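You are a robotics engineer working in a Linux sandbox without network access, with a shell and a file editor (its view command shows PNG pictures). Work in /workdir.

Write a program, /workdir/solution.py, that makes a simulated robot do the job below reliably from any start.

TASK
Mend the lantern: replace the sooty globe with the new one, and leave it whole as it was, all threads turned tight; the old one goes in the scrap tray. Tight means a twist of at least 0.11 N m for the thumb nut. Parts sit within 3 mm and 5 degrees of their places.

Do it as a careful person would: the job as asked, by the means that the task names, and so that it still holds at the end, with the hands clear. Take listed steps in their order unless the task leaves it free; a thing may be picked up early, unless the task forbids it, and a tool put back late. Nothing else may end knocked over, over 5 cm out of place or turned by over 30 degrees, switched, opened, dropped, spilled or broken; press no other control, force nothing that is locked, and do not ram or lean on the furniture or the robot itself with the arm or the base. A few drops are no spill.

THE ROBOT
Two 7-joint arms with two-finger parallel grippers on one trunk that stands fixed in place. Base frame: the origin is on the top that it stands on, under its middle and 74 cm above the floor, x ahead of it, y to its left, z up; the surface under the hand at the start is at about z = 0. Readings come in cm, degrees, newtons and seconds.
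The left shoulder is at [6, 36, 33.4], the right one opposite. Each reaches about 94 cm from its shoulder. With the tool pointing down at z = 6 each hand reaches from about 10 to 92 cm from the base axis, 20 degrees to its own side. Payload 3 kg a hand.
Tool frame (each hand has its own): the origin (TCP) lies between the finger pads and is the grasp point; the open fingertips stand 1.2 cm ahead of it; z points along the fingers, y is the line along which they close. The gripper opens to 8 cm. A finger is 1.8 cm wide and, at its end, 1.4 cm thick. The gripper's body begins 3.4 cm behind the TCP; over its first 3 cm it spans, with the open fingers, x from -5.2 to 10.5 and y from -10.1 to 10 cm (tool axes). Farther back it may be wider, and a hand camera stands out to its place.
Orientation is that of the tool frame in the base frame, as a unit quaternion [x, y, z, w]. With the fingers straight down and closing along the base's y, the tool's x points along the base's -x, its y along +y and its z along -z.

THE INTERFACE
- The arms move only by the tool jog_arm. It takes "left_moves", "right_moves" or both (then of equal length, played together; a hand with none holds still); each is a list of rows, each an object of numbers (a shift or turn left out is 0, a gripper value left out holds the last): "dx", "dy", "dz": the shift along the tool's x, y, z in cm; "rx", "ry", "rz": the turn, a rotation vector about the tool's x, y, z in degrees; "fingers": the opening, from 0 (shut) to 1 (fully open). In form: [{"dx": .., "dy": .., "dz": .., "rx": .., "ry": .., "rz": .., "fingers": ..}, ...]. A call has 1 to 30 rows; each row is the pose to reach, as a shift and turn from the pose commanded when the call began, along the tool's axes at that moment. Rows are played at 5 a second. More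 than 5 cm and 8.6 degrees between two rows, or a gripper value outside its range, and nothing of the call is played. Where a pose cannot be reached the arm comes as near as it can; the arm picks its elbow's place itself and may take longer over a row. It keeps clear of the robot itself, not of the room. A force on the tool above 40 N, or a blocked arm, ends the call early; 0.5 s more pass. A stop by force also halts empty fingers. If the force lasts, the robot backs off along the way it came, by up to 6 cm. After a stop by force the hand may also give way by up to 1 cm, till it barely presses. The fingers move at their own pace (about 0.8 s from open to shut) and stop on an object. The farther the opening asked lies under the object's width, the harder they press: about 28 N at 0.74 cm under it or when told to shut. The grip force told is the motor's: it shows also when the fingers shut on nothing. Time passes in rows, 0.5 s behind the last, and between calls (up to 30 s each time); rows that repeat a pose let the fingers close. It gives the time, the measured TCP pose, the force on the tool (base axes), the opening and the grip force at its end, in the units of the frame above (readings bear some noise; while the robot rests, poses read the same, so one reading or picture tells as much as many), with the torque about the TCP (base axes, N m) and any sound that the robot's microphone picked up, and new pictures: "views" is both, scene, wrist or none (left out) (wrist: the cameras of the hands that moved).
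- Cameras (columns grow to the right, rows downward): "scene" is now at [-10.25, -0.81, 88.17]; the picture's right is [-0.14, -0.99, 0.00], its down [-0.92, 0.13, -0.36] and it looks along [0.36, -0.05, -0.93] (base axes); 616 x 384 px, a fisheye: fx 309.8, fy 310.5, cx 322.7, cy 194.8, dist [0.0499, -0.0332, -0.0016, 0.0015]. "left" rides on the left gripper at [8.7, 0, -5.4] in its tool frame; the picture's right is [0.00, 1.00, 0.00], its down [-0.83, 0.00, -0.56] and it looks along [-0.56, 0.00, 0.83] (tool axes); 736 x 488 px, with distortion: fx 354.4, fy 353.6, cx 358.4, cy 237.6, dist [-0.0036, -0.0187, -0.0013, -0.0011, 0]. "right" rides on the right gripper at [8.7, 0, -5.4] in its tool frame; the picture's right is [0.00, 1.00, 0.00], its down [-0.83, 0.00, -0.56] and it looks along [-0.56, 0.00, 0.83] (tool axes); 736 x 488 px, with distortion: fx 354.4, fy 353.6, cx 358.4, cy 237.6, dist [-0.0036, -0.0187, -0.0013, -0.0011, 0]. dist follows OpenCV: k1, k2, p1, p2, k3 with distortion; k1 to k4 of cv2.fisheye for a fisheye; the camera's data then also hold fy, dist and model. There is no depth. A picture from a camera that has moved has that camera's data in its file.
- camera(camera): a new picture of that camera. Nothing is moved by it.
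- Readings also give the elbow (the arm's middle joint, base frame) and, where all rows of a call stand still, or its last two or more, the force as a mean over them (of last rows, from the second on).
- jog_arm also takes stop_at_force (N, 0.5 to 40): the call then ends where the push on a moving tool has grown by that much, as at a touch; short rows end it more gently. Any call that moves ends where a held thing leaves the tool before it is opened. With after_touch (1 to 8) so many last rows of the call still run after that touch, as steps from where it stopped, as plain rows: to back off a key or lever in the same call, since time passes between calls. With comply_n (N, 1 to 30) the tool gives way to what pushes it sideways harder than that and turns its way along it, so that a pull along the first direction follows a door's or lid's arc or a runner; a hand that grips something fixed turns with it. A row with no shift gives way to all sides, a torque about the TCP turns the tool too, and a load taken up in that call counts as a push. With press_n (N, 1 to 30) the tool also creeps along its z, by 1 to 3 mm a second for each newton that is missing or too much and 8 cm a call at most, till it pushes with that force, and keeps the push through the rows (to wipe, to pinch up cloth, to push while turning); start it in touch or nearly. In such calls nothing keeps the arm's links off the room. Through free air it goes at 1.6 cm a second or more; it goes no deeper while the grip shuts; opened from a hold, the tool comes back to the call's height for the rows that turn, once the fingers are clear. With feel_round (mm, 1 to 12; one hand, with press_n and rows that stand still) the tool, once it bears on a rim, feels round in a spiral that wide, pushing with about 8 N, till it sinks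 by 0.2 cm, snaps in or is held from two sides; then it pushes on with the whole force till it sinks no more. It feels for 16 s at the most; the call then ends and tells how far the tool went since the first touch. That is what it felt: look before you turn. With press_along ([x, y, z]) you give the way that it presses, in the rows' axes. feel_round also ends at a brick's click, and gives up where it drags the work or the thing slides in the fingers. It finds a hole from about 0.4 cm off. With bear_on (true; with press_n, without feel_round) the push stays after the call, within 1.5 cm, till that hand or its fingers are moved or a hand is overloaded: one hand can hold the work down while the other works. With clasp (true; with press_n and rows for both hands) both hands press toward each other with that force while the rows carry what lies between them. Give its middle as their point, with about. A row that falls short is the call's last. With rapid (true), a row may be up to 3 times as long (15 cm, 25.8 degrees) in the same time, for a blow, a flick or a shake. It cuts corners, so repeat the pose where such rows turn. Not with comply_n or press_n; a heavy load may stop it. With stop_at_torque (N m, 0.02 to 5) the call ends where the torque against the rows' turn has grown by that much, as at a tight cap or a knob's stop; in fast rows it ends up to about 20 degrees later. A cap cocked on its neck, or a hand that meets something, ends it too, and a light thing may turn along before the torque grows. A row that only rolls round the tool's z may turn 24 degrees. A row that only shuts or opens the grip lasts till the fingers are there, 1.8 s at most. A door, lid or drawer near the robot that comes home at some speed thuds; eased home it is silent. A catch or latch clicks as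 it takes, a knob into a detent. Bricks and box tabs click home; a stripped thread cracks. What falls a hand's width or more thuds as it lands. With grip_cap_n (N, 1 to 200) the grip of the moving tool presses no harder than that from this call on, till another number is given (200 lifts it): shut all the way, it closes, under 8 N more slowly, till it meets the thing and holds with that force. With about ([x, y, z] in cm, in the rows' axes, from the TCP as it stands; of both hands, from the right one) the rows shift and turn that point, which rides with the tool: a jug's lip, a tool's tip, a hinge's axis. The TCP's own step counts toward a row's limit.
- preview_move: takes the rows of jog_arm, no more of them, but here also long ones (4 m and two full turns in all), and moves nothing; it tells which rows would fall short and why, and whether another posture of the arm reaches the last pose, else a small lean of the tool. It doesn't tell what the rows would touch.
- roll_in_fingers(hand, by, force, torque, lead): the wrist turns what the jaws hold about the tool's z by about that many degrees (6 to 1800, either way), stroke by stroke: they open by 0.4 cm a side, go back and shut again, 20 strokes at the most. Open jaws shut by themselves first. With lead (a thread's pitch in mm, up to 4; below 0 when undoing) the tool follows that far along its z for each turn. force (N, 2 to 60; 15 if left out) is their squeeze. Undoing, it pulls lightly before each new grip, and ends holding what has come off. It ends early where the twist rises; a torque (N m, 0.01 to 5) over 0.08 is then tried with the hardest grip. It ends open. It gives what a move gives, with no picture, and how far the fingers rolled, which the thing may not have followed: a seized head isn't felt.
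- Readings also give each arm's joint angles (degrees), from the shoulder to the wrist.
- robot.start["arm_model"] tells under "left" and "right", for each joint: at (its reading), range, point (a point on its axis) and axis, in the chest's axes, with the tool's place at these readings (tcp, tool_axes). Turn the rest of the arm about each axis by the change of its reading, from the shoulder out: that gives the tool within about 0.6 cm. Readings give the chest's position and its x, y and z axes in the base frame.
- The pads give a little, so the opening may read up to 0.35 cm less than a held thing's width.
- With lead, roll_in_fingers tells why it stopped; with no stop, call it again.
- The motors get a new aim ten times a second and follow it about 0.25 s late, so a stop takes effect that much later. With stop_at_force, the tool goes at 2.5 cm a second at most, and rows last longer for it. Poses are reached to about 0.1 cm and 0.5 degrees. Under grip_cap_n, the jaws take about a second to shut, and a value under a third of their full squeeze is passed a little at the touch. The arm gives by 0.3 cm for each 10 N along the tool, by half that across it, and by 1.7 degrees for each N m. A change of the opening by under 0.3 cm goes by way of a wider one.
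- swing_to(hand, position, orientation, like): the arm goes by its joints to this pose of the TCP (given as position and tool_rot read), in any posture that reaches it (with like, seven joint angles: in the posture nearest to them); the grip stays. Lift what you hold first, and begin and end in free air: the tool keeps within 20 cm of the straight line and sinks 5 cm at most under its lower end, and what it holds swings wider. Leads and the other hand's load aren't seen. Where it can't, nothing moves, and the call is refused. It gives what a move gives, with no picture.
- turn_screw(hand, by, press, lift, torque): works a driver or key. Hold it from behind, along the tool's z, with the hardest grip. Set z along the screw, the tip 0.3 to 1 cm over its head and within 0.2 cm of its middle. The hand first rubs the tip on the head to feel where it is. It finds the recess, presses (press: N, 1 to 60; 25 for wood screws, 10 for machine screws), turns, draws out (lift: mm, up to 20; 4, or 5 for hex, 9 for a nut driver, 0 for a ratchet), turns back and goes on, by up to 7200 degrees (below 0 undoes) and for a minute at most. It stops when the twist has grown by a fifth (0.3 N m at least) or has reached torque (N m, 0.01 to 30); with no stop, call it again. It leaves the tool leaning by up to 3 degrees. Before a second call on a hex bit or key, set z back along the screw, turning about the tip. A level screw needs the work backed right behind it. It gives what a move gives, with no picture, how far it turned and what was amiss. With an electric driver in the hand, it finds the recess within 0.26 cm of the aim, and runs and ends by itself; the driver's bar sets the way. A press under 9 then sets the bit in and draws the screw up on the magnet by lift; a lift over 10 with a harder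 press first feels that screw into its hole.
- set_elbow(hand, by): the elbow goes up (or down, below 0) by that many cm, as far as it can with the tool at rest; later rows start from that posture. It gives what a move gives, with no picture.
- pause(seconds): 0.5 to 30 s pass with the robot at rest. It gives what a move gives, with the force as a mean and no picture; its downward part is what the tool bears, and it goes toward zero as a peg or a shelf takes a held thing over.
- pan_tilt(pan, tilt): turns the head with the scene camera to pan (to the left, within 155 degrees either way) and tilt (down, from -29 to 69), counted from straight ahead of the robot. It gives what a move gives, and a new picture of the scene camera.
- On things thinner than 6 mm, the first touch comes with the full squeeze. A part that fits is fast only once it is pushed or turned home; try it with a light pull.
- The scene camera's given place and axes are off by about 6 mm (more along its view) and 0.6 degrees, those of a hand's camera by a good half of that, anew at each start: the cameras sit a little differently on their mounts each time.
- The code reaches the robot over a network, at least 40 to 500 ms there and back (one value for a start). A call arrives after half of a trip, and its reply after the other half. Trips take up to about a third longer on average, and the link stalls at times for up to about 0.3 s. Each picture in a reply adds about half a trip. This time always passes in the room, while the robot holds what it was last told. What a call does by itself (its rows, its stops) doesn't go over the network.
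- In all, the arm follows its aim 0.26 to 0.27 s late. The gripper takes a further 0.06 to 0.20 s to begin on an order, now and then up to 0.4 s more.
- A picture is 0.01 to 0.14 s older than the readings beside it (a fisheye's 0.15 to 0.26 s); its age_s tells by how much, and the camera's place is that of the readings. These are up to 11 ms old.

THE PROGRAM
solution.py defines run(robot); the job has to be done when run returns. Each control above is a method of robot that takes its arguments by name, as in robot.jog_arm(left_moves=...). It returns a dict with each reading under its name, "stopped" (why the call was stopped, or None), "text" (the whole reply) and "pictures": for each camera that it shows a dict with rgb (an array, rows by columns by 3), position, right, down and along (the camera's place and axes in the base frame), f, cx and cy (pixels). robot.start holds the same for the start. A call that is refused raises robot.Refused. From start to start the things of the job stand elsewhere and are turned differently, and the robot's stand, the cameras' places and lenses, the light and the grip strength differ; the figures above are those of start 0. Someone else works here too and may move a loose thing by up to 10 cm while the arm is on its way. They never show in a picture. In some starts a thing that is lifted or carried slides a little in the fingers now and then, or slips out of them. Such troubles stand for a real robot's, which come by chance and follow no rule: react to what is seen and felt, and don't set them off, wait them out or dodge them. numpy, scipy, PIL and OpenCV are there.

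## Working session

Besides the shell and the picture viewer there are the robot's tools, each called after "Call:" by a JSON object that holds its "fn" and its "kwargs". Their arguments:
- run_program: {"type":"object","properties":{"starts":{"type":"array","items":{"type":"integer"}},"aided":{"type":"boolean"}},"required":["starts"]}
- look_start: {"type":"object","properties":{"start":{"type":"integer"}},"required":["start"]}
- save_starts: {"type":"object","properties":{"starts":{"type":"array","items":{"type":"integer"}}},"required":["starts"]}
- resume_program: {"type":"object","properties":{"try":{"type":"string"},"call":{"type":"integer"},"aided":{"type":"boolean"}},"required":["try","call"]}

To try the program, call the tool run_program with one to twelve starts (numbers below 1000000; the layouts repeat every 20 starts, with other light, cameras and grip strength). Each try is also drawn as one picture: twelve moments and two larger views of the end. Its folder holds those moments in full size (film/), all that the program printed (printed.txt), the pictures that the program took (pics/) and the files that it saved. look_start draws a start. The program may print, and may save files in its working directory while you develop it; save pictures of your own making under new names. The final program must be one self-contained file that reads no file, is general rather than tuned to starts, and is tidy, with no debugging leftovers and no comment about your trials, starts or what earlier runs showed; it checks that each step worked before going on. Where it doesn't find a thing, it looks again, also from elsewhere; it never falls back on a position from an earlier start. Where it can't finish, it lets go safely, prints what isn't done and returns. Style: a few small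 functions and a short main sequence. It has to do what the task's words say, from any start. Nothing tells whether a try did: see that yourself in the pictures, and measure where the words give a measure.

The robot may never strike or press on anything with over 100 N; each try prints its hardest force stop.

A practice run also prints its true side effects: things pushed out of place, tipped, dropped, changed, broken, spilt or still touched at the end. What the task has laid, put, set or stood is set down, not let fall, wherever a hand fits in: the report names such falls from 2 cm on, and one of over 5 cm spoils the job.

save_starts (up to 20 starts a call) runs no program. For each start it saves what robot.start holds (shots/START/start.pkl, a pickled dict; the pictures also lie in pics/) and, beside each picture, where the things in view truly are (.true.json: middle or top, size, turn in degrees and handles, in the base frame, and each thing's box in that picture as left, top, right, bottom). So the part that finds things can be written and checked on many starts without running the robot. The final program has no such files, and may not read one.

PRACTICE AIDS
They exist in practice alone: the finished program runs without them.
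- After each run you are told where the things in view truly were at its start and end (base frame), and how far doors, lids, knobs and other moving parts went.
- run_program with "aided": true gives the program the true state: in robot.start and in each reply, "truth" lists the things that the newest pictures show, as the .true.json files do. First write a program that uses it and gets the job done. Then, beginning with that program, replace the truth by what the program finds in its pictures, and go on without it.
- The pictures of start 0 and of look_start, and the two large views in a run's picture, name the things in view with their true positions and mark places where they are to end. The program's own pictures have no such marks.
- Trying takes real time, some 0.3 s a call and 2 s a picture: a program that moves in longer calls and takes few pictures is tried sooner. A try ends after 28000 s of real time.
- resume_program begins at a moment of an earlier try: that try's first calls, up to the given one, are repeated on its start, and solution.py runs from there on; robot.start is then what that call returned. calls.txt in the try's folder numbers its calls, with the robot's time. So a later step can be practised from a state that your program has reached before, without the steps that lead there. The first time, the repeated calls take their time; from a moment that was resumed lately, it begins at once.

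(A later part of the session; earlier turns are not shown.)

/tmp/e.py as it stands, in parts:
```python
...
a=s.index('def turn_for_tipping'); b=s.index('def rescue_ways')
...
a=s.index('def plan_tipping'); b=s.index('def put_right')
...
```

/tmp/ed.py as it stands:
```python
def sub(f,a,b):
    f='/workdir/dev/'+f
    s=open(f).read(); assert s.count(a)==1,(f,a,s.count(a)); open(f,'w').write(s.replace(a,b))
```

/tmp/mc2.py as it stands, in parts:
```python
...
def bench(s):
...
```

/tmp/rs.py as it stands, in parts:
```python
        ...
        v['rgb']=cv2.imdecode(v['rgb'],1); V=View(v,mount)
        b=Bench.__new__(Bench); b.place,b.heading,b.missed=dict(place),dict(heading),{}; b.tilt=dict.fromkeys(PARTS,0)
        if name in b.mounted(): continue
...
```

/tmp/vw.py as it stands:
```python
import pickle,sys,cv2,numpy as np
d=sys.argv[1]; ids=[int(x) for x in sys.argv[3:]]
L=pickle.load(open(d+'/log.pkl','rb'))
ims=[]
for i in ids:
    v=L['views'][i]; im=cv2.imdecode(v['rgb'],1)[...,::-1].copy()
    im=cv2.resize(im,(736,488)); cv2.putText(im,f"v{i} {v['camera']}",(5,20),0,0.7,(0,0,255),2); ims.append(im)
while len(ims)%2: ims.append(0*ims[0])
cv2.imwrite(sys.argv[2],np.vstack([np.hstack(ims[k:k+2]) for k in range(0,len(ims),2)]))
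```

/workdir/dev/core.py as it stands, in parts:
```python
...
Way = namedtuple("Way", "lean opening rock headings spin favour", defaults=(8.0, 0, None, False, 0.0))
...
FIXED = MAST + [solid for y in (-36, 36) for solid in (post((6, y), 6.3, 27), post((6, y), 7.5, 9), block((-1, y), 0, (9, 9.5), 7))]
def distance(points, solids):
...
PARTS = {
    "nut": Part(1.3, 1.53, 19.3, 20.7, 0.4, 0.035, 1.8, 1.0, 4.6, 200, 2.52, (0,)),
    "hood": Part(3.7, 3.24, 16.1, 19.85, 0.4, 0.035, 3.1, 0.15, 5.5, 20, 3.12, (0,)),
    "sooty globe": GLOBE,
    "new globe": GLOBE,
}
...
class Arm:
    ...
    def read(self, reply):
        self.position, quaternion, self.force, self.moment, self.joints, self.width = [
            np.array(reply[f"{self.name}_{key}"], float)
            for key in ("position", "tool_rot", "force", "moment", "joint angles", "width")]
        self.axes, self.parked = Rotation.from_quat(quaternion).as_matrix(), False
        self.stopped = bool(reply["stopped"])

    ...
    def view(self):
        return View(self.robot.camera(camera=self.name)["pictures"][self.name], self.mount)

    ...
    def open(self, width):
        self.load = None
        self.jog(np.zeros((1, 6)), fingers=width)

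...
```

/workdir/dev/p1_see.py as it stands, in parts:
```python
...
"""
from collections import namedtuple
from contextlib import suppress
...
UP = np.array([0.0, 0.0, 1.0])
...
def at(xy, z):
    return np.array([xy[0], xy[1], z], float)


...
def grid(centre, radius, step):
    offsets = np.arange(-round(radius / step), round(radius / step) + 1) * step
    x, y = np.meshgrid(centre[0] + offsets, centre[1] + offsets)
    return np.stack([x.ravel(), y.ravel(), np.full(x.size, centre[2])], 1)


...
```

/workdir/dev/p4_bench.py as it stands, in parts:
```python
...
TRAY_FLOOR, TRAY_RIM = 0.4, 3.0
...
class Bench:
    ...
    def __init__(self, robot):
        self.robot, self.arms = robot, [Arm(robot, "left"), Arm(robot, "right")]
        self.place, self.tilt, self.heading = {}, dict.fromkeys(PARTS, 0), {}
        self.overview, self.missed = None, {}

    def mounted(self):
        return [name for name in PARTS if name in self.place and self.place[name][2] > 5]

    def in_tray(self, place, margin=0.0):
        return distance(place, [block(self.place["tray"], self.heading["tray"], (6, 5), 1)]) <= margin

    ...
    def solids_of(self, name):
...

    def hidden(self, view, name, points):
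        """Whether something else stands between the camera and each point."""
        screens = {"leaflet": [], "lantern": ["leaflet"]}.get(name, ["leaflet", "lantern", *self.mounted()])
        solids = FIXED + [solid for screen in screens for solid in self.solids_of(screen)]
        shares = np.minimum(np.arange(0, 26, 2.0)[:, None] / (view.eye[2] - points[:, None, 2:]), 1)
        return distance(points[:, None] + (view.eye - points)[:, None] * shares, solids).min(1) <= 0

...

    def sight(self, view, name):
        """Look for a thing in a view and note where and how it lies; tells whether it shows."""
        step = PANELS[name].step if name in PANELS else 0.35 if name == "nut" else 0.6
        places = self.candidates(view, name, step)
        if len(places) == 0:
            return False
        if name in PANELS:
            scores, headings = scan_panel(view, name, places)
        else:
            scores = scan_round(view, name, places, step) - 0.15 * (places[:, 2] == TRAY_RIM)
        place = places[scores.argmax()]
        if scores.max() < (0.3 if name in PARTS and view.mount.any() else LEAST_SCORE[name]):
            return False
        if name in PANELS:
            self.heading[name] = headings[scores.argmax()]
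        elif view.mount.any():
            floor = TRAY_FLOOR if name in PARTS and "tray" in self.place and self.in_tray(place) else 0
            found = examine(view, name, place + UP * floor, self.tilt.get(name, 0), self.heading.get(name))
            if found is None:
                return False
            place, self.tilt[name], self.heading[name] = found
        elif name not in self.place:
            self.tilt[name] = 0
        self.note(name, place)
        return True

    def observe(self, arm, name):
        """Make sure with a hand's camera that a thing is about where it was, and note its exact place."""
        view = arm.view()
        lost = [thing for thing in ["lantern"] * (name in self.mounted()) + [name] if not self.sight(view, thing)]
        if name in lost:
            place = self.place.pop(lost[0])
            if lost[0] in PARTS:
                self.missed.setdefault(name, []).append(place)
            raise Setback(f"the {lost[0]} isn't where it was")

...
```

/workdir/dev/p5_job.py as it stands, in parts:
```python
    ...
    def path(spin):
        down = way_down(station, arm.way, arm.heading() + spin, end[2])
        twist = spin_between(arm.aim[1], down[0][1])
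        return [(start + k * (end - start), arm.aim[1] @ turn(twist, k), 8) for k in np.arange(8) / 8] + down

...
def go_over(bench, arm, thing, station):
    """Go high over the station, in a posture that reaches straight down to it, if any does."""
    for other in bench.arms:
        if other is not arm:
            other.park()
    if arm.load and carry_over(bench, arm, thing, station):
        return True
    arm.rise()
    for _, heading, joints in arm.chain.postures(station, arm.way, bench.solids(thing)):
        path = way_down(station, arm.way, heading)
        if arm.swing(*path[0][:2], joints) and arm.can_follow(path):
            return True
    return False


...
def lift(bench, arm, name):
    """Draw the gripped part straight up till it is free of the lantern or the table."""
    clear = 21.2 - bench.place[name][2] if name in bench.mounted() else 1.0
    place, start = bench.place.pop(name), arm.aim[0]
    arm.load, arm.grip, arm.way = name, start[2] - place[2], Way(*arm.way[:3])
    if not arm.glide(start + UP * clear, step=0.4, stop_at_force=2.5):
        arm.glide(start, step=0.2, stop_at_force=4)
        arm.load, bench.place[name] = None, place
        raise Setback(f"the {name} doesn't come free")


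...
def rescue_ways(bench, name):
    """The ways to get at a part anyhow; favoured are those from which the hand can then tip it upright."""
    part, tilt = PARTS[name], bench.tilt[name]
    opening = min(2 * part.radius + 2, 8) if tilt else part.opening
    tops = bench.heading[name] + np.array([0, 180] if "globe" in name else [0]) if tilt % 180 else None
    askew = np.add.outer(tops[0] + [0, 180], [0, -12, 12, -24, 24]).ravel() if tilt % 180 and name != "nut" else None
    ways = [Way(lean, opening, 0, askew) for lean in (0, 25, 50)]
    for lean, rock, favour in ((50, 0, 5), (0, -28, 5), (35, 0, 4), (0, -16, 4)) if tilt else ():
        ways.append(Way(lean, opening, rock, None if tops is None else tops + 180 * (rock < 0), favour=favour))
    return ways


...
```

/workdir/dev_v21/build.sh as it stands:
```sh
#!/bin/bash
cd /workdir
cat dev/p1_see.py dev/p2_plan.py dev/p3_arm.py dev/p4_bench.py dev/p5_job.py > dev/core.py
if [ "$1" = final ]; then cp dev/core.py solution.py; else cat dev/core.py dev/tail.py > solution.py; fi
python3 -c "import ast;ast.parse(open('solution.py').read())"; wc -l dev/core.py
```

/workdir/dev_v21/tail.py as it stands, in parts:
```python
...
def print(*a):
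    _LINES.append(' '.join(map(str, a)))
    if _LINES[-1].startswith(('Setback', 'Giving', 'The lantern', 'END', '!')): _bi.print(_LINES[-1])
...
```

Call:
{"fn": "run_program", "kwargs": {"starts": [40,41,42,48,51,46,49,52], "aided": true}}

```text
start 40: the program ran to its end; ended at 752 s after 426 calls; force stops 0; side effects: none; picture: runs/026_start40/film.png
truly, at the start (base frame, cm): gas lantern middle [25.0, 5.0, 10.4], turned -98.0 degrees; new globe middle [10.4, 15.8, 3.1], turned 119.0 degrees; hood middle [25.0, 5.0, 17.7], turned -98.0 degrees; thumb nut middle [25.0, 5.0, 20.1], turned -98.0 degrees; sooty globe middle [25.0, 5.0, 13.5], turned -98.0 degrees; scrap tray top [26.4, -11.7, 0.4], turned -83.0 degrees; leaflet middle [56.8, -12.7, 13.3], turned -91.0 degrees
truly, at the end (base frame, cm): gas lantern middle [24.9, 5.3, 10.4], turned -92.0 degrees; new globe middle [24.9, 5.2, 13.5], turned 110.0 degrees; hood middle [9.0, 1.8, 1.6], turned -115.0 degrees; thumb nut middle [41.1, 17.0, 0.8], turned 71.0 degrees; sooty globe middle [26.1, -12.1, 3.5], turned -153.0 degrees; scrap tray top [26.6, -12.2, 0.4], turned -82.0 degrees
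! dropped new globe off 2.0 -> [24.8, 5.3, 13.5] 0 lantern [24.9, 5.3, 10.4]
Setback: dropped.
! dropped hood off 6.0 -> [9.0, 1.8, 1.6] 180 lantern [24.9, 5.3, 10.4]
Setback: dropped.
Setback: the hood isn't where it was.
Setback: the hood isn't where it was.
Setback: the hood isn't where it was.
Setback: the hood isn't where it was.
Setback: the hood isn't where it was.
Setback: the hood isn't where it was.
Setback: the hood isn't where it was.
Setback: the hood isn't where it was.
Setback: the hood isn't where it was.
Setback: the hood isn't where it was.
Setback: the hood isn't where it was.
Giving up, as it went wrong too often. Not done: put the hood back, screw the thumb nut tight.
END clock 752.0 calls 426 views 103 cpu 141

start 41: the program ran to its end; ended at 619 s after 361 calls; force stops 0; side effects: none; picture: runs/026_start41/film.png
truly, at the start (base frame, cm): gas lantern middle [30.2, 20.5, 10.4], turned -87.0 degrees; new globe middle [32.6, 35.6, 3.1], turned -84.0 degrees; hood middle [30.2, 20.5, 17.7], turned -87.0 degrees; thumb nut middle [30.2, 20.5, 20.1], turned -87.0 degrees; sooty globe middle [30.2, 20.5, 13.5], turned -87.0 degrees; scrap tray top [20.5, 4.0, 0.4], turned -119.0 degrees; leaflet middle [56.7, 4.7, 13.3], turned -111.0 degrees
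truly, at the end (base frame, cm): gas lantern middle [30.2, 20.7, 10.4], turned -84.0 degrees; new globe middle [30.3, 20.7, 13.5], turned 78.0 degrees; hood middle [50.4, 14.6, 4.0], turned -97.0 degrees; thumb nut middle [29.1, -13.0, 0.8], turned 140.0 degrees; sooty globe middle [20.0, 3.9, 3.5], turned -143.0 degrees; scrap tray top [20.5, 4.0, 0.4], turned -119.0 degrees
! dropped new globe off 6.0 -> [28.1, -4.8, 3.1] 180 lantern [30.2, 20.7, 10.4]
Setback: dropped.
! dropped hood off 8.0 -> [50.4, 14.6, 4.0] 60 lantern [30.2, 20.7, 10.4]
Setback: dropped.
Setback: the hood isn't where it was.
Setback: no hand has room to get at the hood.
Setback: no hand has room to get at the hood.
Setback: no hand has room to get at the hood.
Setback: no hand has room to get at the hood.
Setback: no hand has room to get at the hood.
Setback: no hand has room to get at the hood.
Setback: no hand has room to get at the hood.
Setback: no hand has room to get at the hood.
Setback: no hand has room to get at the hood.
Setback: no hand has room to get at the hood.
Giving up, as it went wrong too often. Not done: put the hood back, screw the thumb nut tight.
END clock 618.6 calls 361 views 78 cpu 93

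start 42: the program ran to its end; ended at 663 s after 340 calls; force stops 0; side effects: none; picture: runs/026_start42/film.png
truly, at the start (base frame, cm): gas lantern middle [35.7, 2.6, 10.4], turned -96.0 degrees; new globe middle [19.8, 10.5, 3.1], turned 79.0 degrees; hood middle [35.7, 2.6, 17.7], turned -96.0 degrees; thumb nut middle [35.7, 2.6, 20.1], turned -96.0 degrees; sooty globe middle [35.7, 2.6, 13.5], turned -96.0 degrees; scrap tray top [19.6, -4.9, 0.4], turned -84.0 degrees; leaflet middle [53.8, -28.9, 13.3], turned -107.0 degrees
truly, at the end (base frame, cm): gas lantern middle [35.7, 2.8, 10.4], turned -92.0 degrees; new globe middle [48.1, 19.2, 2.8], turned 133.0 degrees; hood middle [35.0, -19.0, 1.6], turned -167.0 degrees; thumb nut middle [31.8, 20.1, 0.8], turned -119.0 degrees; sooty globe middle [19.8, -4.7, 3.5], turned -100.0 degrees; scrap tray top [19.6, -4.9, 0.4], turned -84.0 degrees
! dropped new globe off 4.0 -> [48.1, 19.3, 2.8] 90 lantern [35.7, 2.8, 10.4]
Setback: dropped.
Setback: the new globe isn't where it was.
Setback: the new globe isn't where it was.
Setback: the new globe isn't where it was.
Setback: the new globe isn't where it was.
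Setback: the new globe isn't where it was.
Setback: the new globe isn't where it was.
Setback: the new globe isn't where it was.
Setback: the new globe isn't where it was.
Setback: the new globe isn't where it was.
Setback: the new globe isn't where it was.
Setback: the new globe isn't where it was.
Giving up, as it went wrong too often. Not done: set the new globe in, put the hood back, screw the thumb nut tight.
END clock 663.2 calls 340 views 76 cpu 114

start 48: the program ran to its end; ended at 640 s after 341 calls; force stops 0; side effects: none; picture: runs/026_start48/film.png
truly, at the start (base frame, cm): gas lantern middle [39.2, 0.6, 10.4], turned -108.0 degrees; new globe middle [29.5, 19.4, 3.1], turned 5.0 degrees; hood middle [39.2, 0.6, 17.7], turned -108.0 degrees; thumb nut middle [39.2, 0.6, 20.1], turned -108.0 degrees; sooty globe middle [39.2, 0.6, 13.5], turned -108.0 degrees; scrap tray top [21.3, -10.5, 0.4], turned -56.0 degrees; leaflet middle [62.1, -21.5, 13.3], turned -93.0 degrees
truly, at the end (base frame, cm): gas lantern middle [39.8, 1.1, 10.4], turned -98.0 degrees; new globe middle [25.8, -12.0, 4.5], turned -70.0 degrees; hood middle [38.1, -28.1, 1.6], turned -82.0 degrees; thumb nut middle [36.5, -13.9, 0.8], turned -63.0 degrees; sooty globe middle [19.2, -9.6, 3.5], turned -99.0 degrees; scrap tray top [21.3, -10.5, 0.4], turned -56.0 degrees
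Setback: the nut is no longer between the fingers.
! dropped new globe off 3.0 -> [25.8, -12.0, 4.5] 51 lantern [39.8, 1.1, 10.4]
Setback: dropped.
Setback: the new globe isn't where it was.
Setback: the new globe isn't where it was.
Setback: the new globe isn't where it was.
Setback: the new globe isn't where it was.
Setback: the new globe isn't where it was.
Setback: the new globe isn't where it was.
Setback: the new globe isn't where it was.
Setback: the new globe isn't where it was.
Setback: the new globe isn't where it was.
Setback: the new globe isn't where it was.
Setback: the new globe isn't where it was.
Giving up, as it went wrong too often. Not done: set the new globe in, put the hood back, screw the thumb nut tight.
END clock 639.5 calls 341 views 79 cpu 122

start 51: the program ran to its end; ended at 540 s after 331 calls; force stops 0; side effects: none; picture: runs/026_start51/film.png
truly, at the start (base frame, cm): gas lantern middle [30.7, 10.1, 10.4], turned -18.0 degrees; new globe middle [27.8, 27.4, 3.1], turned 115.0 degrees; hood middle [30.7, 10.1, 17.7], turned -18.0 degrees; thumb nut middle [30.7, 10.1, 20.1], turned -18.0 degrees; sooty globe middle [30.7, 10.1, 13.5], turned -18.0 degrees; scrap tray top [21.1, -13.1, 0.4], turned -121.0 degrees
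truly, at the end (base frame, cm): gas lantern middle [31.1, 10.5, 10.4], turned -12.0 degrees; new globe middle [18.5, 35.4, 2.7], turned -176.0 degrees; hood middle [37.9, -6.9, 1.6], turned -17.0 degrees; sooty globe middle [21.1, -13.0, 3.5], turned -12.0 degrees; scrap tray top [21.1, -13.1, 0.4], turned -121.0 degrees
! dropped new globe off 4.0 -> [18.5, 35.5, 2.8] 90 lantern [31.1, 10.5, 10.4]
Setback: dropped.
Setback: the new globe isn't where it was.
Setback: the new globe isn't where it was.
Setback: the new globe isn't where it was.
Setback: the new globe isn't where it was.
Setback: the new globe isn't where it was.
Setback: the new globe isn't where it was.
Setback: the new globe isn't where it was.
Setback: the new globe isn't where it was.
Setback: the new globe isn't where it was.
Setback: the new globe isn't where it was.
Setback: the new globe isn't where it was.
Giving up, as it went wrong too often. Not done: set the new globe in, put the hood back, screw the thumb nut tight.
END clock 539.6 calls 331 views 75 cpu 113

start 46: the program ran to its end; ended at 1275 s after 680 calls; force stops 0; side effects: none; picture: runs/026_start46/film.png
truly, at the start (base frame, cm): gas lantern middle [22.0, 19.6, 10.4], turned -68.0 degrees; new globe middle [51.2, 17.5, 3.1], turned 146.0 degrees; hood middle [22.0, 19.6, 17.7], turned -68.0 degrees; thumb nut middle [22.0, 19.6, 20.1], turned -68.0 degrees; sooty globe middle [22.0, 19.6, 13.5], turned -68.0 degrees; scrap tray top [32.5, -9.7, 0.4], turned -97.0 degrees; leaflet middle [54.9, -16.6, 13.3], turned -97.0 degrees
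truly, at the end (base frame, cm): gas lantern middle [22.2, 19.0, 10.4], turned -77.0 degrees; new globe middle [22.1, 19.1, 13.5], turned 35.0 degrees; hood middle [22.2, 19.0, 17.7], turned -34.0 degrees; thumb nut middle [22.2, 19.0, 20.0], turned -84.0 degrees; sooty globe middle [31.9, -10.0, 3.5], turned 10.0 degrees
! dropped new globe off 1.0 -> [22.0, 19.6, 13.5] 0 lantern [22.2, 19.7, 10.4]
Setback: dropped.
! dropped hood off 8.0 -> [40.8, 10.4, 3.3] 99 lantern [22.2, 19.7, 10.4]
Setback: dropped.
! set hood right (25, 8, 0) True seen 123 true [20.7, 3.6, 2.2] 123 clock 621.0
! set hood right (0, 8, -33) False seen 0 true [21.6, 2.3, 1.6] 0 clock 672.1
! dropped nut off 2.0 -> [18.3, 10.2, 1.3] 90 lantern [22.2, 19.7, 10.4]
Setback: dropped.
! set nut left (50, 4.6, 0) False seen 90 true [38.0, 10.9, 1.3] 90 clock 837.2
! set nut right (0, 4.6, 0) True seen 90 true [37.7, 11.5, 1.3] 90 clock 897.6
! set nut right (52, 4.6, 0) False seen 180 true [37.9, 11.0, 0.8] 0 clock 953.2
! set nut right (52, 4.6, 0) True seen 0 true [36.8, 9.2, 0.8] 0 clock 1011.2
The lantern is mended.
END clock 1274.7 calls 680 views 132 cpu 147

start 49: the program ran to its end; ended at 1123 s after 637 calls; force stops 0; side effects: none; picture: runs/026_start49/film.png
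truly, at the start (base frame, cm): gas lantern middle [22.1, -6.2, 10.4], turned -131.0 degrees; new globe middle [26.9, 11.9, 3.1], turned 64.0 degrees; hood middle [22.1, -6.2, 17.7], turned -131.0 degrees; thumb nut middle [22.1, -6.2, 20.1], turned -131.0 degrees; sooty globe middle [22.1, -6.2, 13.5], turned -131.0 degrees; scrap tray top [28.5, -26.9, 0.4], turned -75.0 degrees; leaflet middle [59.4, -21.4, 13.3], turned -92.0 degrees
truly, at the end (base frame, cm): gas lantern middle [21.6, -6.1, 10.4], turned -127.0 degrees; new globe middle [21.5, -6.2, 13.5], turned 66.0 degrees; hood middle [21.6, -6.1, 17.7], turned 83.0 degrees; thumb nut middle [11.7, -26.8, 0.8], turned 81.0 degrees; sooty globe middle [27.9, -27.2, 3.5], turned -67.0 degrees; scrap tray top [28.5, -26.9, 0.4], turned -75.0 degrees
! dropped new globe off 2.0 -> [21.6, -6.1, 13.5] 0 lantern [21.6, -6.1, 10.4]
Setback: dropped.
! dropped hood off 6.0 -> [34.3, 0.6, 1.6] 180 lantern [21.5, -6.1, 10.4]
Setback: dropped.
! set hood right (0, 8, -33) True seen 180 true [37.1, 6.6, 1.6] 180 clock 541.0
! set hood right (52, 8, 0) False seen 123 true [32.3, 0.8, 2.2] 123 clock 607.4
Setback: the hood doesn't come free.
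Setback: the hood is no longer between the fingers.
! set hood right (25, 8, 0) False seen 123 true [34.9, 0.6, 2.2] 123 clock 710.0
! set hood right (25, 8, 0) False seen 123 true [33.8, 1.3, 2.2] 123 clock 749.3
! set hood right (25, 8, 0) False seen 123 true [34.4, 1.1, 2.2] 123 clock 788.0
! set hood right (25, 8, 0) False seen 123 true [35.0, 0.6, 2.2] 123 clock 825.5
Setback: the hood is no longer between the fingers.
! set hood left (0, 8, 0) True seen 123 true [36.8, 22.5, 2.2] 123 clock 901.0
! set hood right (52, 8, 0) False seen 0 true [34.7, 0.4, 1.6] 0 clock 966.7
! dropped nut off 6.0 -> [11.7, -26.8, 0.8] 0 lantern [21.6, -6.1, 10.4]
Setback: dropped.
Setback: no hand has room to get at the nut.
Setback: no hand has room to get at the nut.
Setback: no hand has room to get at the nut.
Setback: no hand has room to get at the nut.
Setback: no hand has room to get at the nut.
Setback: no hand has room to get at the nut.
Setback: no hand has room to get at the nut.
Setback: no hand has room to get at the nut.
Setback: no hand has room to get at the nut.
Setback: no hand has room to get at the nut.
Setback: no hand has room to get at the nut.
Giving up, as it went wrong too often. Not done: screw the thumb nut tight.
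END clock 1122.8 calls 637 views 129 cpu 199

start 52: the program ran to its end; ended at 760 s after 399 calls; force stops 0; side effects: none; picture: runs/026_start52/film.png
truly, at the start (base frame, cm): gas lantern middle [20.8, 20.0, 10.4], turned -83.0 degrees; new globe middle [8.9, 6.7, 3.1], turned -23.0 degrees; hood middle [20.8, 20.0, 17.7], turned -83.0 degrees; thumb nut middle [20.8, 20.0, 20.1], turned -83.0 degrees; sooty globe middle [20.8, 20.0, 13.5], turned -83.0 degrees; scrap tray top [19.6, -8.9, 0.4], turned -10.0 degrees
truly, at the end (base frame, cm): gas lantern middle [21.0, 20.2, 10.4], turned -77.0 degrees; new globe middle [20.9, 20.3, 13.5], turned -51.0 degrees; hood middle [21.0, 20.2, 17.7], turned 77.0 degrees; thumb nut middle [16.6, 34.0, 0.8], turned -118.0 degrees; sooty globe middle [18.9, -7.9, 3.5], turned -62.0 degrees; scrap tray top [19.6, -8.9, 0.4], turned -10.0 degrees
! dropped new globe off 8.0 -> [19.1, 9.0, 3.1] 0 lantern [21.0, 20.2, 10.4]
Setback: dropped.
! dropped hood off 3.0 -> [29.9, -11.8, 1.6] 0 lantern [21.0, 20.2, 10.4]
Setback: dropped.
! set hood right (25, 5.5, 0) False seen 0 true [50.0, 5.0, 1.6] 0 clock 604.6
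! dropped nut off 3.0 -> [16.6, 34.0, 0.8] 0 lantern [21.0, 20.2, 10.4]
Setback: dropped.
Setback: no hand has room to get at the nut.
Setback: no hand has room to get at the nut.
Setback: no hand has room to get at the nut.
Setback: no hand has room to get at the nut.
Setback: no hand has room to get at the nut.
Setback: no hand has room to get at the nut.
Setback: no hand has room to get at the nut.
Setback: no hand has room to get at the nut.
Setback: no hand has room to get at the nut.
Setback: no hand has room to get at the nut.
Setback: no hand has room to get at the nut.
Giving up, as it went wrong too often. Not done: screw the thumb nut tight.
END clock 759.6 calls 399 views 82 cpu 97
```

```bash
cd /workdir; for s in 42 51; do n=$(grep -n "dropped new" runs/026_start$s/log.txt | head -1 | cut -d: -f1); sed -n "$((n)),$((n+48))p" runs/026_start$s/log.txt | grep "new globe\|Setback" | cut -c1-150; done
```

```text
! dropped new globe off 4.0 -> [48.1, 19.3, 2.8] 90 lantern [35.7, 2.8, 10.4]
Setback: dropped.
        fit examine v[43] new globe [35.65  2.95 10.08  0.    0.  ] seen 0.56 err [-12.45 -16.25  10.38] tilt 90 yaw 133.0
      sight v43 call 229 new globe True score 1.00 [35.65  2.95 10.08] lie 0 0.0 true [48.1 19.2 -0.3] tilt 90
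   options new globe [('right', 45, 0), ('right', 58, 0), ('left', 45, 0), ('left', 58, 0)] [np.float64(5.9), np.float64(5.9)]
        fit examine v[44] new globe [35.56  2.55 10.9   0.    0.  ] seen 0.66 err [-12.54 -16.65  11.2 ] tilt 90 yaw 133.0
      sight v44 call 234 new globe True score 0.89 [35.56  2.55 10.9 ] lie 0 0.0 true [48.1 19.2 -0.3] tilt 90
        fit examine v[45] new globe [35.73  2.89 10.24  0.    0.  ] seen 0.09 err [-12.37 -16.31  10.54] tilt 90 yaw 133.0
      sight v45 call 236 new globe False score 0.30 [35.76  2.86 10.9 ] lie 0 0.0 true [48.1 19.2 -0.3] tilt 90
Setback: the new globe isn't where it was.
        fit examine v[46] new globe [35.67  2.55 10.06  0.    0.  ] seen 0.51 err [-12.43 -16.65  10.36] tilt 90 yaw 133.0
      sight v46 call 239 new globe True score 0.78 [35.67  2.55 10.06] lie 0 0.0 true [48.1 19.2 -0.3] tilt 90
   options new globe [('right', 45, 0), ('left', 45, 0), ('right', 58, 0), ('left', 58, 0)] [np.float64(5.9), np.float64(5.9)]
        fit examine v[47] new globe [35.69  2.56 10.02  0.    0.  ] seen 0.53 err [-12.41 -16.64  10.32] tilt 90 yaw 133.0
      sight v47 call 244 new globe True score 0.87 [35.69  2.56 10.02] lie 0 0.0 true [48.1 19.2 -0.3] tilt 90
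        fit examine v[48] new globe [35.73  2.86 10.24  0.    0.  ] seen 0.09 err [-12.37 -16.34  10.54] tilt 90 yaw 133.0
      sight v48 call 246 new globe False score 0.31 [35.75  2.85 10.02] lie 0 0.0 true [48.1 19.2 -0.3] tilt 90
Setback: the new globe isn't where it was.
        fit examine v[49] new globe [35.66  2.51 10.31  0.    0.  ] seen 0.44 err [-12.44 -16.69  10.61] tilt 90 yaw 133.0
! dropped new globe off 4.0 -> [18.5, 35.5, 2.8] 90 lantern [31.1, 10.5, 10.4]
Setback: dropped.
        fit examine v[42] new globe [31.22 10.87  9.8   0.    0.  ] seen 0.41 err [ 12.72 -24.63  10.1 ] tilt 90 yaw -176.0
      sight v42 call 220 new globe True score 0.33 [31.22 10.87  9.8 ] lie 0 0.0 true [18.5 35.5 -0.3] tilt 90
   options new globe [('left', 45, 0), ('right', 45, 0), ('left', 58, 0), ('right', 58, 0)] [np.float64(5.9), np.float64(5.9)]
        fit examine v[43] new globe [30.92 10.58  9.88  0.    0.  ] seen 0.60 err [ 12.42 -24.92  10.18] tilt 90 yaw -176.0
      sight v43 call 225 new globe True score 1.00 [30.92 10.58  9.88] lie 0 0.0 true [18.5 35.5 -0.3] tilt 90
        fit examine v[44] new globe [31.13 10.27 10.29  0.    0.  ] seen 0.07 err [ 12.63 -25.23  10.59] tilt 90 yaw -176.0
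      sight v44 call 227 new globe False score 0.30 [31.05 10.44  9.88] lie 0 0.0 true [18.5 35.5 -0.3] tilt 90
Setback: the new globe isn't where it was.
        fit examine v[45] new globe [30.91 10.63  9.91  0.    0.  ] seen 0.56 err [ 12.41 -24.87  10.21] tilt 90 yaw -176.0
      sight v45 call 230 new globe True score 1.00 [30.91 10.63  9.91] lie 0 0.0 true [18.5 35.5 -0.3] tilt 90
   options new globe [('left', 45, 0), ('right', 45, 0), ('left', 58, 0), ('right', 58, 0)] [np.float64(5.9), np.float64(5.9)]
        fit examine v[46] new globe [30.9  10.62  9.87  0.    0.  ] seen 0.55 err [ 12.4  -24.88  10.17] tilt 90 yaw -176.0
      sight v46 call 235 new globe True score 1.00 [30.9  10.62  9.87] lie 0 0.0 true [18.5 35.5 -0.3] tilt 90
        fit examine v[47] new globe [31.   10.65 10.13  0.    0.  ] seen 0.11 err [ 12.5  -24.85  10.43] tilt 90 yaw -176.0
      sight v47 call 237 new globe False score 0.30 [31.07 10.48  9.87] lie 0 0.0 true [18.5 35.5 -0.3] tilt 90
Setback: the new globe isn't where it was.
        fit examine v[48] new globe [30.85 10.7  10.06  0.    0.  ] seen 0.50 err [ 12.35 -24.8   10.36] tilt 90 yaw -176.0
```

```bash
cd /workdir; cat /tmp/drops.py; ls runs | sed 's/_.*//' | uniq -c | tr '\n' ' '; python3 /tmp/drops.py runs/01[0-9]* runs/02[0-6]* 2>&1 | cut -c1-170 | tail -50
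```

```text
import sys,re,pickle,os,numpy as np
for d in sys.argv[1:]:
    f=d+'/log.txt' if os.path.exists(d+'/log.txt') else d+'/printed.txt'
    if not os.path.exists(d+'/log.pkl'): continue
    lines=open(f).read().split('\n')
    L=pickle.load(open(d+'/log.pkl','rb'))
    for i,l in enumerate(lines):
        m=re.match(r'Setback: the (.*) is no longer',l)
        if m:
            name={'nut':'thumb nut'}.get(m.group(1),m.group(1))
            prev=[x for x in lines[:i] if re.match(r'\s*\d+ +[\d.]+ [lr] ',x)]
            call=int(prev[-1].split()[0])
            lift=[x for x in prev if ' close_on' in x][-1]
            after=[v['truth'][name] for v in L['views'] if v['call']>call and name in v['truth']]
            lan=[v['truth']['gas lantern']['centre'] for v in L['views'] if 'gas lantern' in v['truth']]
            P=lambda x: np.array(re.search(r'p\[(.*?)\]',x).group(1).split(),float)
            c=np.array(after[0]['centre']) if after else None
            T=lambda x: float(x.split()[1])
            print(d[5:],name,f'after {T(prev[-2])-T(lift):.0f}-{T(prev[-1])-T(lift):.0f}s','| grip z',P(lift)[2].round(),'| lost in',prev[-1].split()[3][:18],'z',P(prev[-1])[2].round(),'| then',(f"z {c[2]} tilt {after[0].get('tilt')} from lantern {np.linalg.norm(c[:2]-lan[-1][:2]):.0f} from grip {np.linalg.norm(c[:2]-P(lift)[:2]):.0f}") if after else None)
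      1 002       1 003       1 004       1 005       1 006       1 007       1 008       1 009       1 010       1 011       3 012       1 013       1 014       8 015       1 016       1 017      12 018       1 019       3 020       3 021       8 022      12 023       3 024       6 025       8 026 012_start0 hood after 0-3s | grip z 19.0 | lost in lift<take_off z 23.0 | then z 17.7 tilt 0 from lantern 1 from grip 0
015_start6 hood after 2-4s | grip z 3.0 | lost in rise<go_over z 22.0 | then z 1.6 tilt 0 from lantern 25 from grip 1
015_start8 hood after 1-3s | grip z 3.0 | lost in rise<go_over z 19.0 | then z 1.6 tilt 0 from lantern 20 from grip 1
018_start10 hood after 2-5s | grip z 3.0 | lost in rise<go_over z 36.0 | then z 1.6 tilt 0 from lantern 30 from grip 1
018_start10 hood after 2-5s | grip z 3.0 | lost in rise<go_over z 36.0 | then z 1.6 tilt 0 from lantern 30 from grip 0
018_start10 thumb nut after 2-4s | grip z 2.0 | lost in rise<go_over z 17.0 | then z 0.8 tilt 0 from lantern 23 from grip 0
018_start17 thumb nut after 2-5s | grip z 22.0 | lost in rise<go_over z 36.0 | then z 0.8 tilt 180 from lantern 17 from grip 17
018_start17 sooty globe after 0-6s | grip z 15.0 | lost in lift<scrap z 25.0 | then z 13.5 tilt 0 from lantern 0 from grip 0
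018_start17 thumb nut after 13-15s | grip z 2.0 | lost in roll<measure_axis z 25.0 | then z 0.8 tilt 0 from lantern 16 from grip 29
018_start17 thumb nut after 2-4s | grip z 2.0 | lost in rise<go_over z 23.0 | then z 0.8 tilt 0 from lantern 15 from grip 0
018_start18 hood after 3-7s | grip z 19.0 | lost in rise<go_over z 36.0 | then z 2.2 tilt 123 from lantern 15 from grip 15
018_start23 hood after 0-4s | grip z 19.0 | lost in lift<take_off z 24.0 | then z 17.7 tilt 0 from lantern 0 from grip 0
018_start32 thumb nut after 2-4s | grip z 2.0 | lost in rise<go_over z 20.0 | then z 0.8 tilt 180 from lantern 23 from grip 4
018_start32 thumb nut after 5-7s | grip z 2.0 | lost in swing<go_over z 36.0 | then z 0.8 tilt 0 from lantern 19 from grip 5
018_start6 new globe after 2-4s | grip z 5.0 | lost in rise<go_over z 32.0 | then z 2.8 tilt 90 from lantern 25 from grip 10
018_start9 hood after 0-4s | grip z 19.0 | lost in lift<take_off z 24.0 | then z 17.7 tilt 0 from lantern 1 from grip 0
018_start9 new globe after 1-3s | grip z 5.0 | lost in rise<go_over z 22.0 | then z 3.1 tilt 0 from lantern 16 from grip 3
018_start9 thumb nut after 1-4s | grip z 2.0 | lost in rise<go_over z 22.0 | then z 0.8 tilt 0 from lantern 24 from grip 0
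018_start9 thumb nut after 5-7s | grip z 2.0 | lost in swing<go_over z 40.0 | then z 0.8 tilt 0 from lantern 23 from grip 2
020_start0 hood after 10-12s | grip z 19.0 | lost in set_down<set_aside z 12.0 | then z 1.6 tilt 0 from lantern 31 from grip 31
022_start17 thumb nut after 10-12s | grip z 22.0 | lost in set_down<set_aside z 5.0 | then z 1.3 tilt 90 from lantern 17 from grip 17
022_start6 hood after 0-4s | grip z 19.0 | lost in lift<take_off z 24.0 | then z 17.7 tilt 0 from lantern 0 from grip 0
023_start50 sooty globe after 0-4s | grip z 16.0 | lost in lift<scrap z 21.0 | then z 13.5 tilt 0 from lantern 1 from grip 0
023_start55 new globe after 2-4s | grip z 5.0 | lost in carry_over<go_over z 21.0 | then z 3.1 tilt 0 from lantern 19 from grip 0
024_start17 thumb nut after 5-8s | grip z 22.0 | lost in carry_over<go_over z 25.0 | then z 0.8 tilt 180 from lantern 29 from grip 28
025_start42 sooty globe after 11-12s | grip z 16.0 | lost in approach<scrap z 28.0 | then z 6.1 tilt 0 from lantern 17 from grip 18
025_start48 sooty globe after 0-6s | grip z 16.0 | lost in lift<scrap z 25.0 | then z 13.5 tilt 0 from lantern 0 from grip 0
025_start51 new globe after 1-4s | grip z 5.0 | lost in carry_over<go_over z 20.0 | then z 3.1 tilt 0 from lantern 18 from grip 1
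025_start51 thumb nut after 0-1s | grip z 2.0 | lost in lift<put_on z 3.0 | then z 0.8 tilt 0 from lantern 15 from grip 0
026_start48 thumb nut after 6-8s | grip z 22.0 | lost in carry_over<go_over z 24.0 | then z 0.8 tilt 0 from lantern 15 from grip 15
026_start49 hood after 0-2s | grip z 4.0 | lost in lift<put_right z 5.0 | then z 2.2 tilt 122 from lantern 14 from grip 3
026_start49 hood after 0-2s | grip z 4.0 | lost in lift<put_right z 4.0 | then z 2.2 tilt 123 from lantern 15 from grip 1
```

```bash
cd /workdir; for s in 40; do n=$(grep -n "dropped hood" runs/026_start$s/log.txt | head -1 | cut -d: -f1); sed -n "$((n)),$((n+130))p" runs/026_start$s/log.txt | grep "sight.* hood\|Setback\|options" | cut -c1-150; done;  for s in 48; do n=$(grep -n "dropped new" runs/026_start$s/log.txt | head -1 | cut -d: -f1); sed -n "$((n)),$((n+40))p" runs/026_start$s/log.txt | grep "sight.* new\|Setback\|options" | cut -c1-150; done; echo; for d in runs/026_start*; do grep "mount" $d/log.txt | sed -n '7p;14p' | tr '\n' ' '; echo; done; python3 - <<'EOF'
import re,glob,numpy as np
for pat in ('023','026'):
    E=[]
    for f in glob.glob(f'/workdir/runs/{pat}_*/log.txt'):
        for l in open(f):
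            m=re.search(r'fit examine v\[\d+\] lantern .* seen ([\d.]+) err \[(.*?)\]',l)
            if m and float(m.group(1))>0.4: E.append(np.linalg.norm(np.array(m.group(2).split(),float)[:2]))
    print(pat,len(E),np.percentile(E,[50,75,90,97,100]).round(2))
EOF
```

```text
Setback: dropped.
      sight v59 call 293 hood True score 0.76 [8.96 1.68 0.  ] lie 180 0.0 true [9.  1.8 0. ] tilt 180
   options hood [('right', 35, 0), ('left', 35, 0), ('left', 25, 0), ('right', 25, 0)] [np.float64(0.6)]
      sight v60 call 298 hood True score 0.62 [8.82 1.73 0.  ] lie 180 0.0 true [9.  1.8 0. ] tilt 180
      sight v61 call 300 hood True score 0.47 [8.84 1.69 0.  ] lie 180 0.0 true [9.  1.8 0. ] tilt 180
      sight v62 call 302 hood False score 0.39 [8.84 1.69 0.  ] lie 180 0.0 true [9.  1.8 0. ] tilt 180
Setback: the hood isn't where it was.
      sight v63 call 305 hood True score 0.61 [8.94 1.71 0.  ] lie 180 0.0 true [9.  1.8 0. ] tilt 180
   options hood [('right', 35, 0), ('left', 35, 0), ('left', 25, 0), ('right', 25, 0)] [np.float64(0.6)]
      sight v64 call 310 hood True score 0.61 [8.9  1.66 0.  ] lie 180 0.0 true [9.  1.8 0. ] tilt 180
      sight v65 call 312 hood True score 0.48 [8.95 1.71 0.  ] lie 180 0.0 true [9.  1.8 0. ] tilt 180
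      sight v66 call 314 hood False score 0.36 [8.95 1.71 0.  ] lie 180 0.0 true [9.  1.8 0. ] tilt 180
Setback: the hood isn't where it was.
      sight v67 call 317 hood True score 0.61 [8.94 1.71 0.  ] lie 180 0.0 true [9.  1.8 0. ] tilt 180
   options hood [('right', 35, 0), ('left', 35, 0), ('left', 25, 0), ('right', 25, 0)] [np.float64(0.6)]
      sight v68 call 322 hood True score 0.62 [8.9  1.66 0.  ] lie 180 0.0 true [9.  1.8 0. ] tilt 180
      sight v69 call 324 hood True score 0.47 [8.95 1.71 0.  ] lie 180 0.0 true [9.  1.8 0. ] tilt 180
      sight v70 call 326 hood False score 0.42 [8.95 1.71 0.  ] lie 180 0.0 true [9.  1.8 0. ] tilt 180
Setback: the hood isn't where it was.
      sight v71 call 329 hood True score 0.62 [8.94 1.71 0.  ] lie 180 0.0 true [9.  1.8 0. ] tilt 180
   options hood [('right', 35, 0), ('left', 35, 0), ('left', 25, 0), ('right', 25, 0)] [np.float64(0.6)]
      sight v72 call 334 hood True score 0.62 [8.9  1.66 0.  ] lie 180 0.0 true [9.  1.8 0. ] tilt 180
      sight v73 call 336 hood True score 0.49 [8.95 1.71 0.  ] lie 180 0.0 true [9.  1.8 0. ] tilt 180
      sight v74 call 338 hood False score 0.44 [8.95 1.71 0.  ] lie 180 0.0 true [9.  1.8 0. ] tilt 180
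Setback: the hood isn't where it was.
Setback: dropped.
      sight v46 call 230 new globe True score 0.33 [39.12  0.88 10.09] lie 0 0.0 true [ 25.8 -12.    1.4] tilt 51
   options new globe [('left', 45, 0), ('right', 45, 0), ('left', 58, 0), ('right', 58, 0)] [np.float64(5.9), np.float64(5.9)]
      sight v47 call 235 new globe True score 0.86 [39.5   1.09  9.69] lie 0 0.0 true [ 25.8 -12.    1.4] tilt 51
      sight v48 call 237 new globe False score 0.28 [39.76  1.    9.69] lie 0 0.0 true [ 25.8 -12.    1.4] tilt 51
Setback: the new globe isn't where it was.
      sight v49 call 240 new globe True score 0.92 [39.61  1.2   9.69] lie 0 0.0 true [ 25.8 -12.    1.4] tilt 51
   options new globe [('left', 45, 0), ('right', 45, 0), ('left', 58, 0), ('right', 58, 0)] [np.float64(5.9), np.float64(5.9)]
      sight v50 call 245 new globe True score 0.99 [39.6   1.14  9.6 ] lie 0 0.0 true [ 25.8 -12.    1.4] tilt 51

        mount [ 0.2  -0.01  0.86  0.07  0.36  0.14]         mount [ 0.21 -0.05  0.15 -0.02 -0.13  0.29] 
        mount [ 0.11  0.03 -0.69  0.3  -0.05 -0.39]         mount [-0.17  0.08 -0.77 -0.23  0.3  -0.04] 
        mount [ 0.24 -0.1   0.04 -0.11 -0.28  0.29]         mount [-0.41  0.01 -0.44 -0.23 -0.13 -0.14] 
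        mount [ 0.36  0.11 -0.15 -0.09 -0.17 -0.22]         mount [ 0.12  0.14 -0.3  -0.1   0.17  0.09] 
        mount [-0.17  0.38  0.74  0.04  0.13  0.05]         mount [ 0.19 -0.09  0.14 -0.16 -0.14  0.27] 
        mount [-0.03  0.05  0.08 -0.24 -0.15  0.4 ]         mount [-0.04 -0.11 -0.53  0.17 -0.09  0.44] 
        mount [-0.2   0.44  0.3  -0.27 -0.02  0.32]         mount [-0.04  0.24  0.12 -0.15  0.23  0.11] 
        mount [ 0.03  0.19 -0.39 -0.12  0.05  0.02]         mount [-0.01 -0.07 -0.49 -0.01  0.04  0.2 ] 
023 62 [0.08 0.13 0.18 0.34 0.42]
026 155 [0.11 0.13 0.15 0.18 0.21]
```

```bash
cd /workdir; grep -n "sight v62" -B5 runs/026_start40/log.txt | cut -c1-170; python3 /tmp/vw.py runs/026_start40 /tmp/a.png 61 62; python3 /tmp/vw.py runs/026_start42 /tmp/b.png 44 45; python3 -c "
import cv2,numpy as np; im=np.vstack([cv2.imread('/tmp/a.png'),cv2.imread('/tmp/b.png')]); cv2.imwrite('/tmp/a.png', cv2.resize(im,None,fx=0.7,fy=0.7))"
```

```text
393-301  536.6 r approach<reach_for       p[8.84 1.57 7.59] F[0.  0.2 0. ] Mz0.02 w7.98 g0.1 q7 17 
394-        fit examine v[62] hood [10.3   1.89  0.    0.    0.  ] seen 0.14 err [1.3  0.09 0.  ] tilt 180 yaw -115.0
395-        match hood 0.22 [13.4   2.21  0.  ] 0 0.0
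396-        match hood 0.28 [10.64  2.03  0.  ] 123 140.0
397-        match hood 0.25 [8.92 1.68 0.  ] 180 0.0
398:      sight v62 call 302 hood False score 0.39 [8.84 1.69 0.  ] lie 180 0.0 true [9.  1.8 0. ] tilt 180
```

View /tmp/a.png

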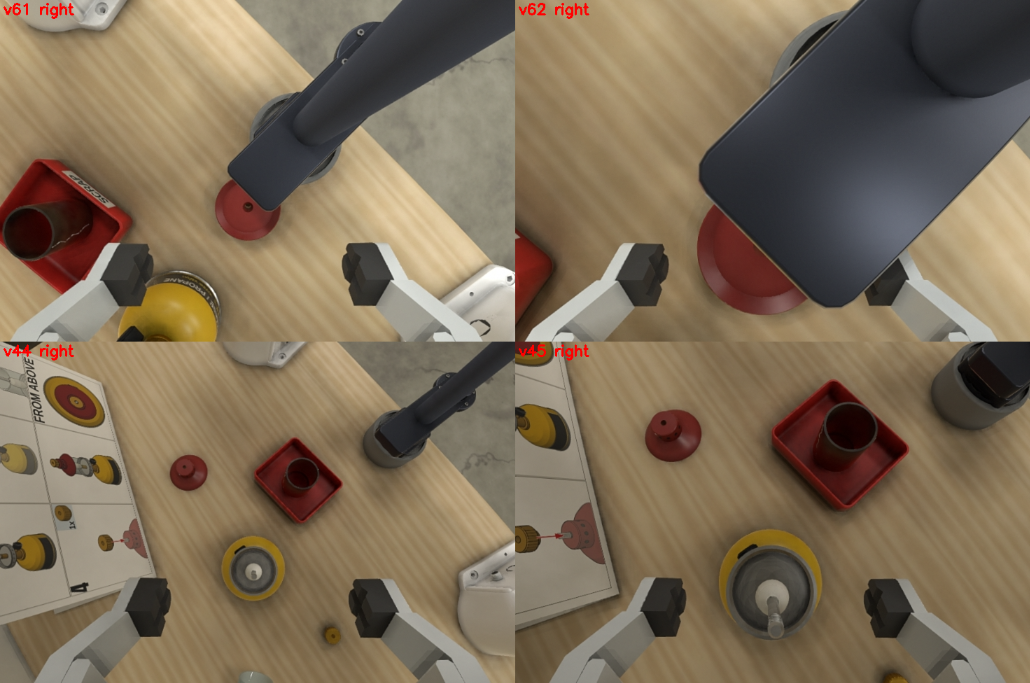

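```bash
cd /workdir; cat > /tmp/e.py <<'EOF'
import sys,re; sys.path.insert(0,'/tmp')
from ed import sub
s=open('/workdir/dev/p4_bench.py').read()
a=s.index('    def hidden(self'); b=s.index('    def sight(self')
s=s[:a]+'''    def hidden(self, view, name, places):
        """Whether something else stands between the camera and the thing's top, at each of the places."""
        screens = {"leaflet": [], "lantern": ["leaflet"]}.get(name, ["leaflet", "lantern", *self.mounted()])
        solids = FIXED + [solid for screen in screens for solid in self.solids_of(screen)]
        tops = places[:, None] + UP * (PARTS[name].height if name in PARTS else 3)
        shares = np.minimum(np.arange(0, 26, 2.0)[:, None] / (view.eye[2] - tops[..., 2:]), 1)
        return distance(tops + (view.eye - tops) * shares, solids).min(1) <= 0

    def table_places(self, view, name, step):
        """Places on the table to look at: round the thing's last place or, if it has none, all over.

        Left out are, for a globe, the other parts' places; for the hood, the tray, which is just as red; and in
        the overview, the places where a closer look found nothing. A globe may also have landed on the tray's rim.
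        """
        places = grid(at(self.place[name], 0), 14, step) if name in self.place else grid((40, 0, 0), 45, step)
        places = places[~self.hidden(view, name, places)]
        taken = [self.place[other] for other in PARTS if other in self.place and other != name and "globe" in name]
        for place in taken + self.missed[name] * (not view.mount.any()):
            places = places[np.linalg.norm(places - place, axis=1) > 4.5]
        if name == "hood" and "tray" in self.place:
            places = places[~self.in_tray(places, margin=2.5)]
        if "globe" in name and "tray" in self.place and view.mount.any():
            places = np.vstack([places, places[distance(places, self.solids_of("tray")) < 2.5] + UP * TRAY_RIM])
        return places

    def candidates(self, view, name, step):
        """Places to look at. A lost part may be back on the lantern, unless closer looks have ruled that out."""
        places = np.zeros((0, 3)) if name in self.mounted() else self.table_places(view, name, step)
        lost = name not in self.place and sum(place[2] > 5 for place in self.missed[name]) < 2
        if name in PARTS and "lantern" in self.place and view.mount.any() and (lost or name in self.mounted()):
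            heights = PARTS[name].seat + np.arange(0, 0.65 if name == "nut" else 0.05, 0.1)
            places = np.vstack([places, self.place["lantern"] + np.outer(heights, UP)])
        return places

'''+s[b:]
open('/workdir/dev/p4_bench.py','w').write(s)
sub('p4_bench.py','self.overview, self.missed = None, {}','self.overview, self.missed = None, defaultdict(list)')
sub('p1_see.py','from collections import namedtuple','from collections import defaultdict, namedtuple')
sub('p4_bench.py','self.missed.setdefault(name, []).append(place)','self.missed[name].append(place)')
sub('p4_bench.py','''        view = arm.view()
        lost = [''','''        view = arm.view()
        if name in PARTS and name not in self.mounted() and self.hidden(view, name, self.place[name][None])[0]:
            return
        lost = [''')
sub('p5_job.py','''    place, start = bench.place.pop(name), arm.aim[0]
''','''    place, start = bench.place.pop(name), arm.aim[0]
    bench.missed[name].clear()
''')
sub('p5_job.py','''    ways = [Way(lean, opening, 0, askew) for lean in (0, 25, 50)]''','''    ways = [Way(lean, opening, 0, askew, favour=-lean / 25) for lean in (0, 25, 50)]''')
sub('p5_job.py','''    for other in bench.arms:
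        reach = np.linalg.norm''','''    merit -= 5 * (np.linalg.norm(spots - at(arm.position, 0), axis=1) < 10)
    for other in bench.arms:
        reach = np.linalg.norm''')
EOF
python3 /tmp/e.py; sed -i 's/dict(heading),{};/dict(heading),defaultdict(list);/' /tmp/rs.py; dev/build.sh; sed -n '/^def free_spots/,/^# ---/p' dev/p5_job.py; for s in 49 52; do grep "options nut" runs/026_start$s/log.txt | tail -1; done; cat /tmp/mc2.py | head -30
```

```text
1246 dev/core.py
def free_spots(bench, arm):
    """Places for the held part on the bare table, well away from everything; the best first.

    The arm reaches them, if possible with ease, and then so does the one that can bring the part to the lantern.
    """
    part = PARTS[arm.load]
    on_lantern = "lantern", bench.place["lantern"] + UP * (part.seat + part.grip)
    users = [(arm, arm.way)] + options(bench, usual_ways(arm.load), [on_lantern])[:1]
    spots = grid((38, 5, 0), 33, 3)
    gaps = distance(spots + UP, bench.solids() + FIXED)
    merit = np.minimum(gaps, 12) - 0.05 * np.linalg.norm(spots - bench.place["lantern"], axis=1)
    merit -= 5 * (np.linalg.norm(spots - at(arm.position, 0), axis=1) < 10)
    for other in bench.arms:
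        reach = np.linalg.norm(spots[:, :2] - other.chain.points[0, :2], axis=1)
        merit -= (0.4 if other in dict(users) else 0.1) * np.maximum(np.abs(reach - 47) - 14, 0)
    spots = [spots[i] for i in np.argsort(-merit)
             if abs(spots[i, 0] - 38) <= 18 and gaps[i] > part.radius + 3 and bench.is_bare_table(spots[i])]
    for count, least, needed in ((60, 2, users), (None, 0.5, users[:1])):
        for spot in spots[:count]:
            if all(bench.room(user, way, None, spot + UP * arm.grip) > least for user, way in needed):
                yield spot


# ---------------------------------------------------------------- handling the parts
   options nut [] 
   options nut [] 
import sys,re; sys.path.insert(0,'dev')
from core import *
import pickle,json,time
N={'gas lantern':'lantern','thumb nut':'nut','scrap tray':'tray'}
B={}
def bench(s):
    if s not in B:
        class R: start=pickle.load(open(f'shots/{s}/start.pkl','rb'))
        b=Bench(R); v=View(R.start['pictures']['scene']); b.overview=v
        T={N.get(o['name'],o['name']):o for o in json.load(open(f'shots/{s}/pics/000_scene.true.json'))['things']}
        b.sight(v,'leaflet')
        for n in ('lantern','tray'): b.place[n]=at(T[n].get('centre',T[n].get('top')),0); b.heading[n]=T[n]['yaw']
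        B[s]=b
    return B[s]
if __name__=='__main__':
  rows=[l for l in open('/tmp/mc1.txt') if 'NONE' in l][int(sys.argv[1])::2]
  for l in rows:
    s,name,tilt,p,h=re.match(r'(\d+) (.*) (\d+) NONE \[(.*?)\] (\d+)',l).groups()
    b=bench(int(s)); p=at([float(x) for x in p.split()],0); tilt=int(tilt); part=PARTS[name]
    b.place[name]=p; b.tilt[name]=tilt; b.heading[name]=float(h)
    z={'nut':1.8,'hood':3.6,'new globe':3.6 if tilt else 5.2}[name]
    opening = min(2 * part.radius + 2, 8) if tilt else part.opening
    out=[max(b.room(a,Way(lean,opening),name,at(p,z)) for a in b.arms) for lean in (-25,0,25,50)]
    print(name,tilt,' '.join(l.split()[-3:]),np.round(out,1),'OK' if max(out)>-5 else 'STILL',flush=True)
    del b.place[name]
```

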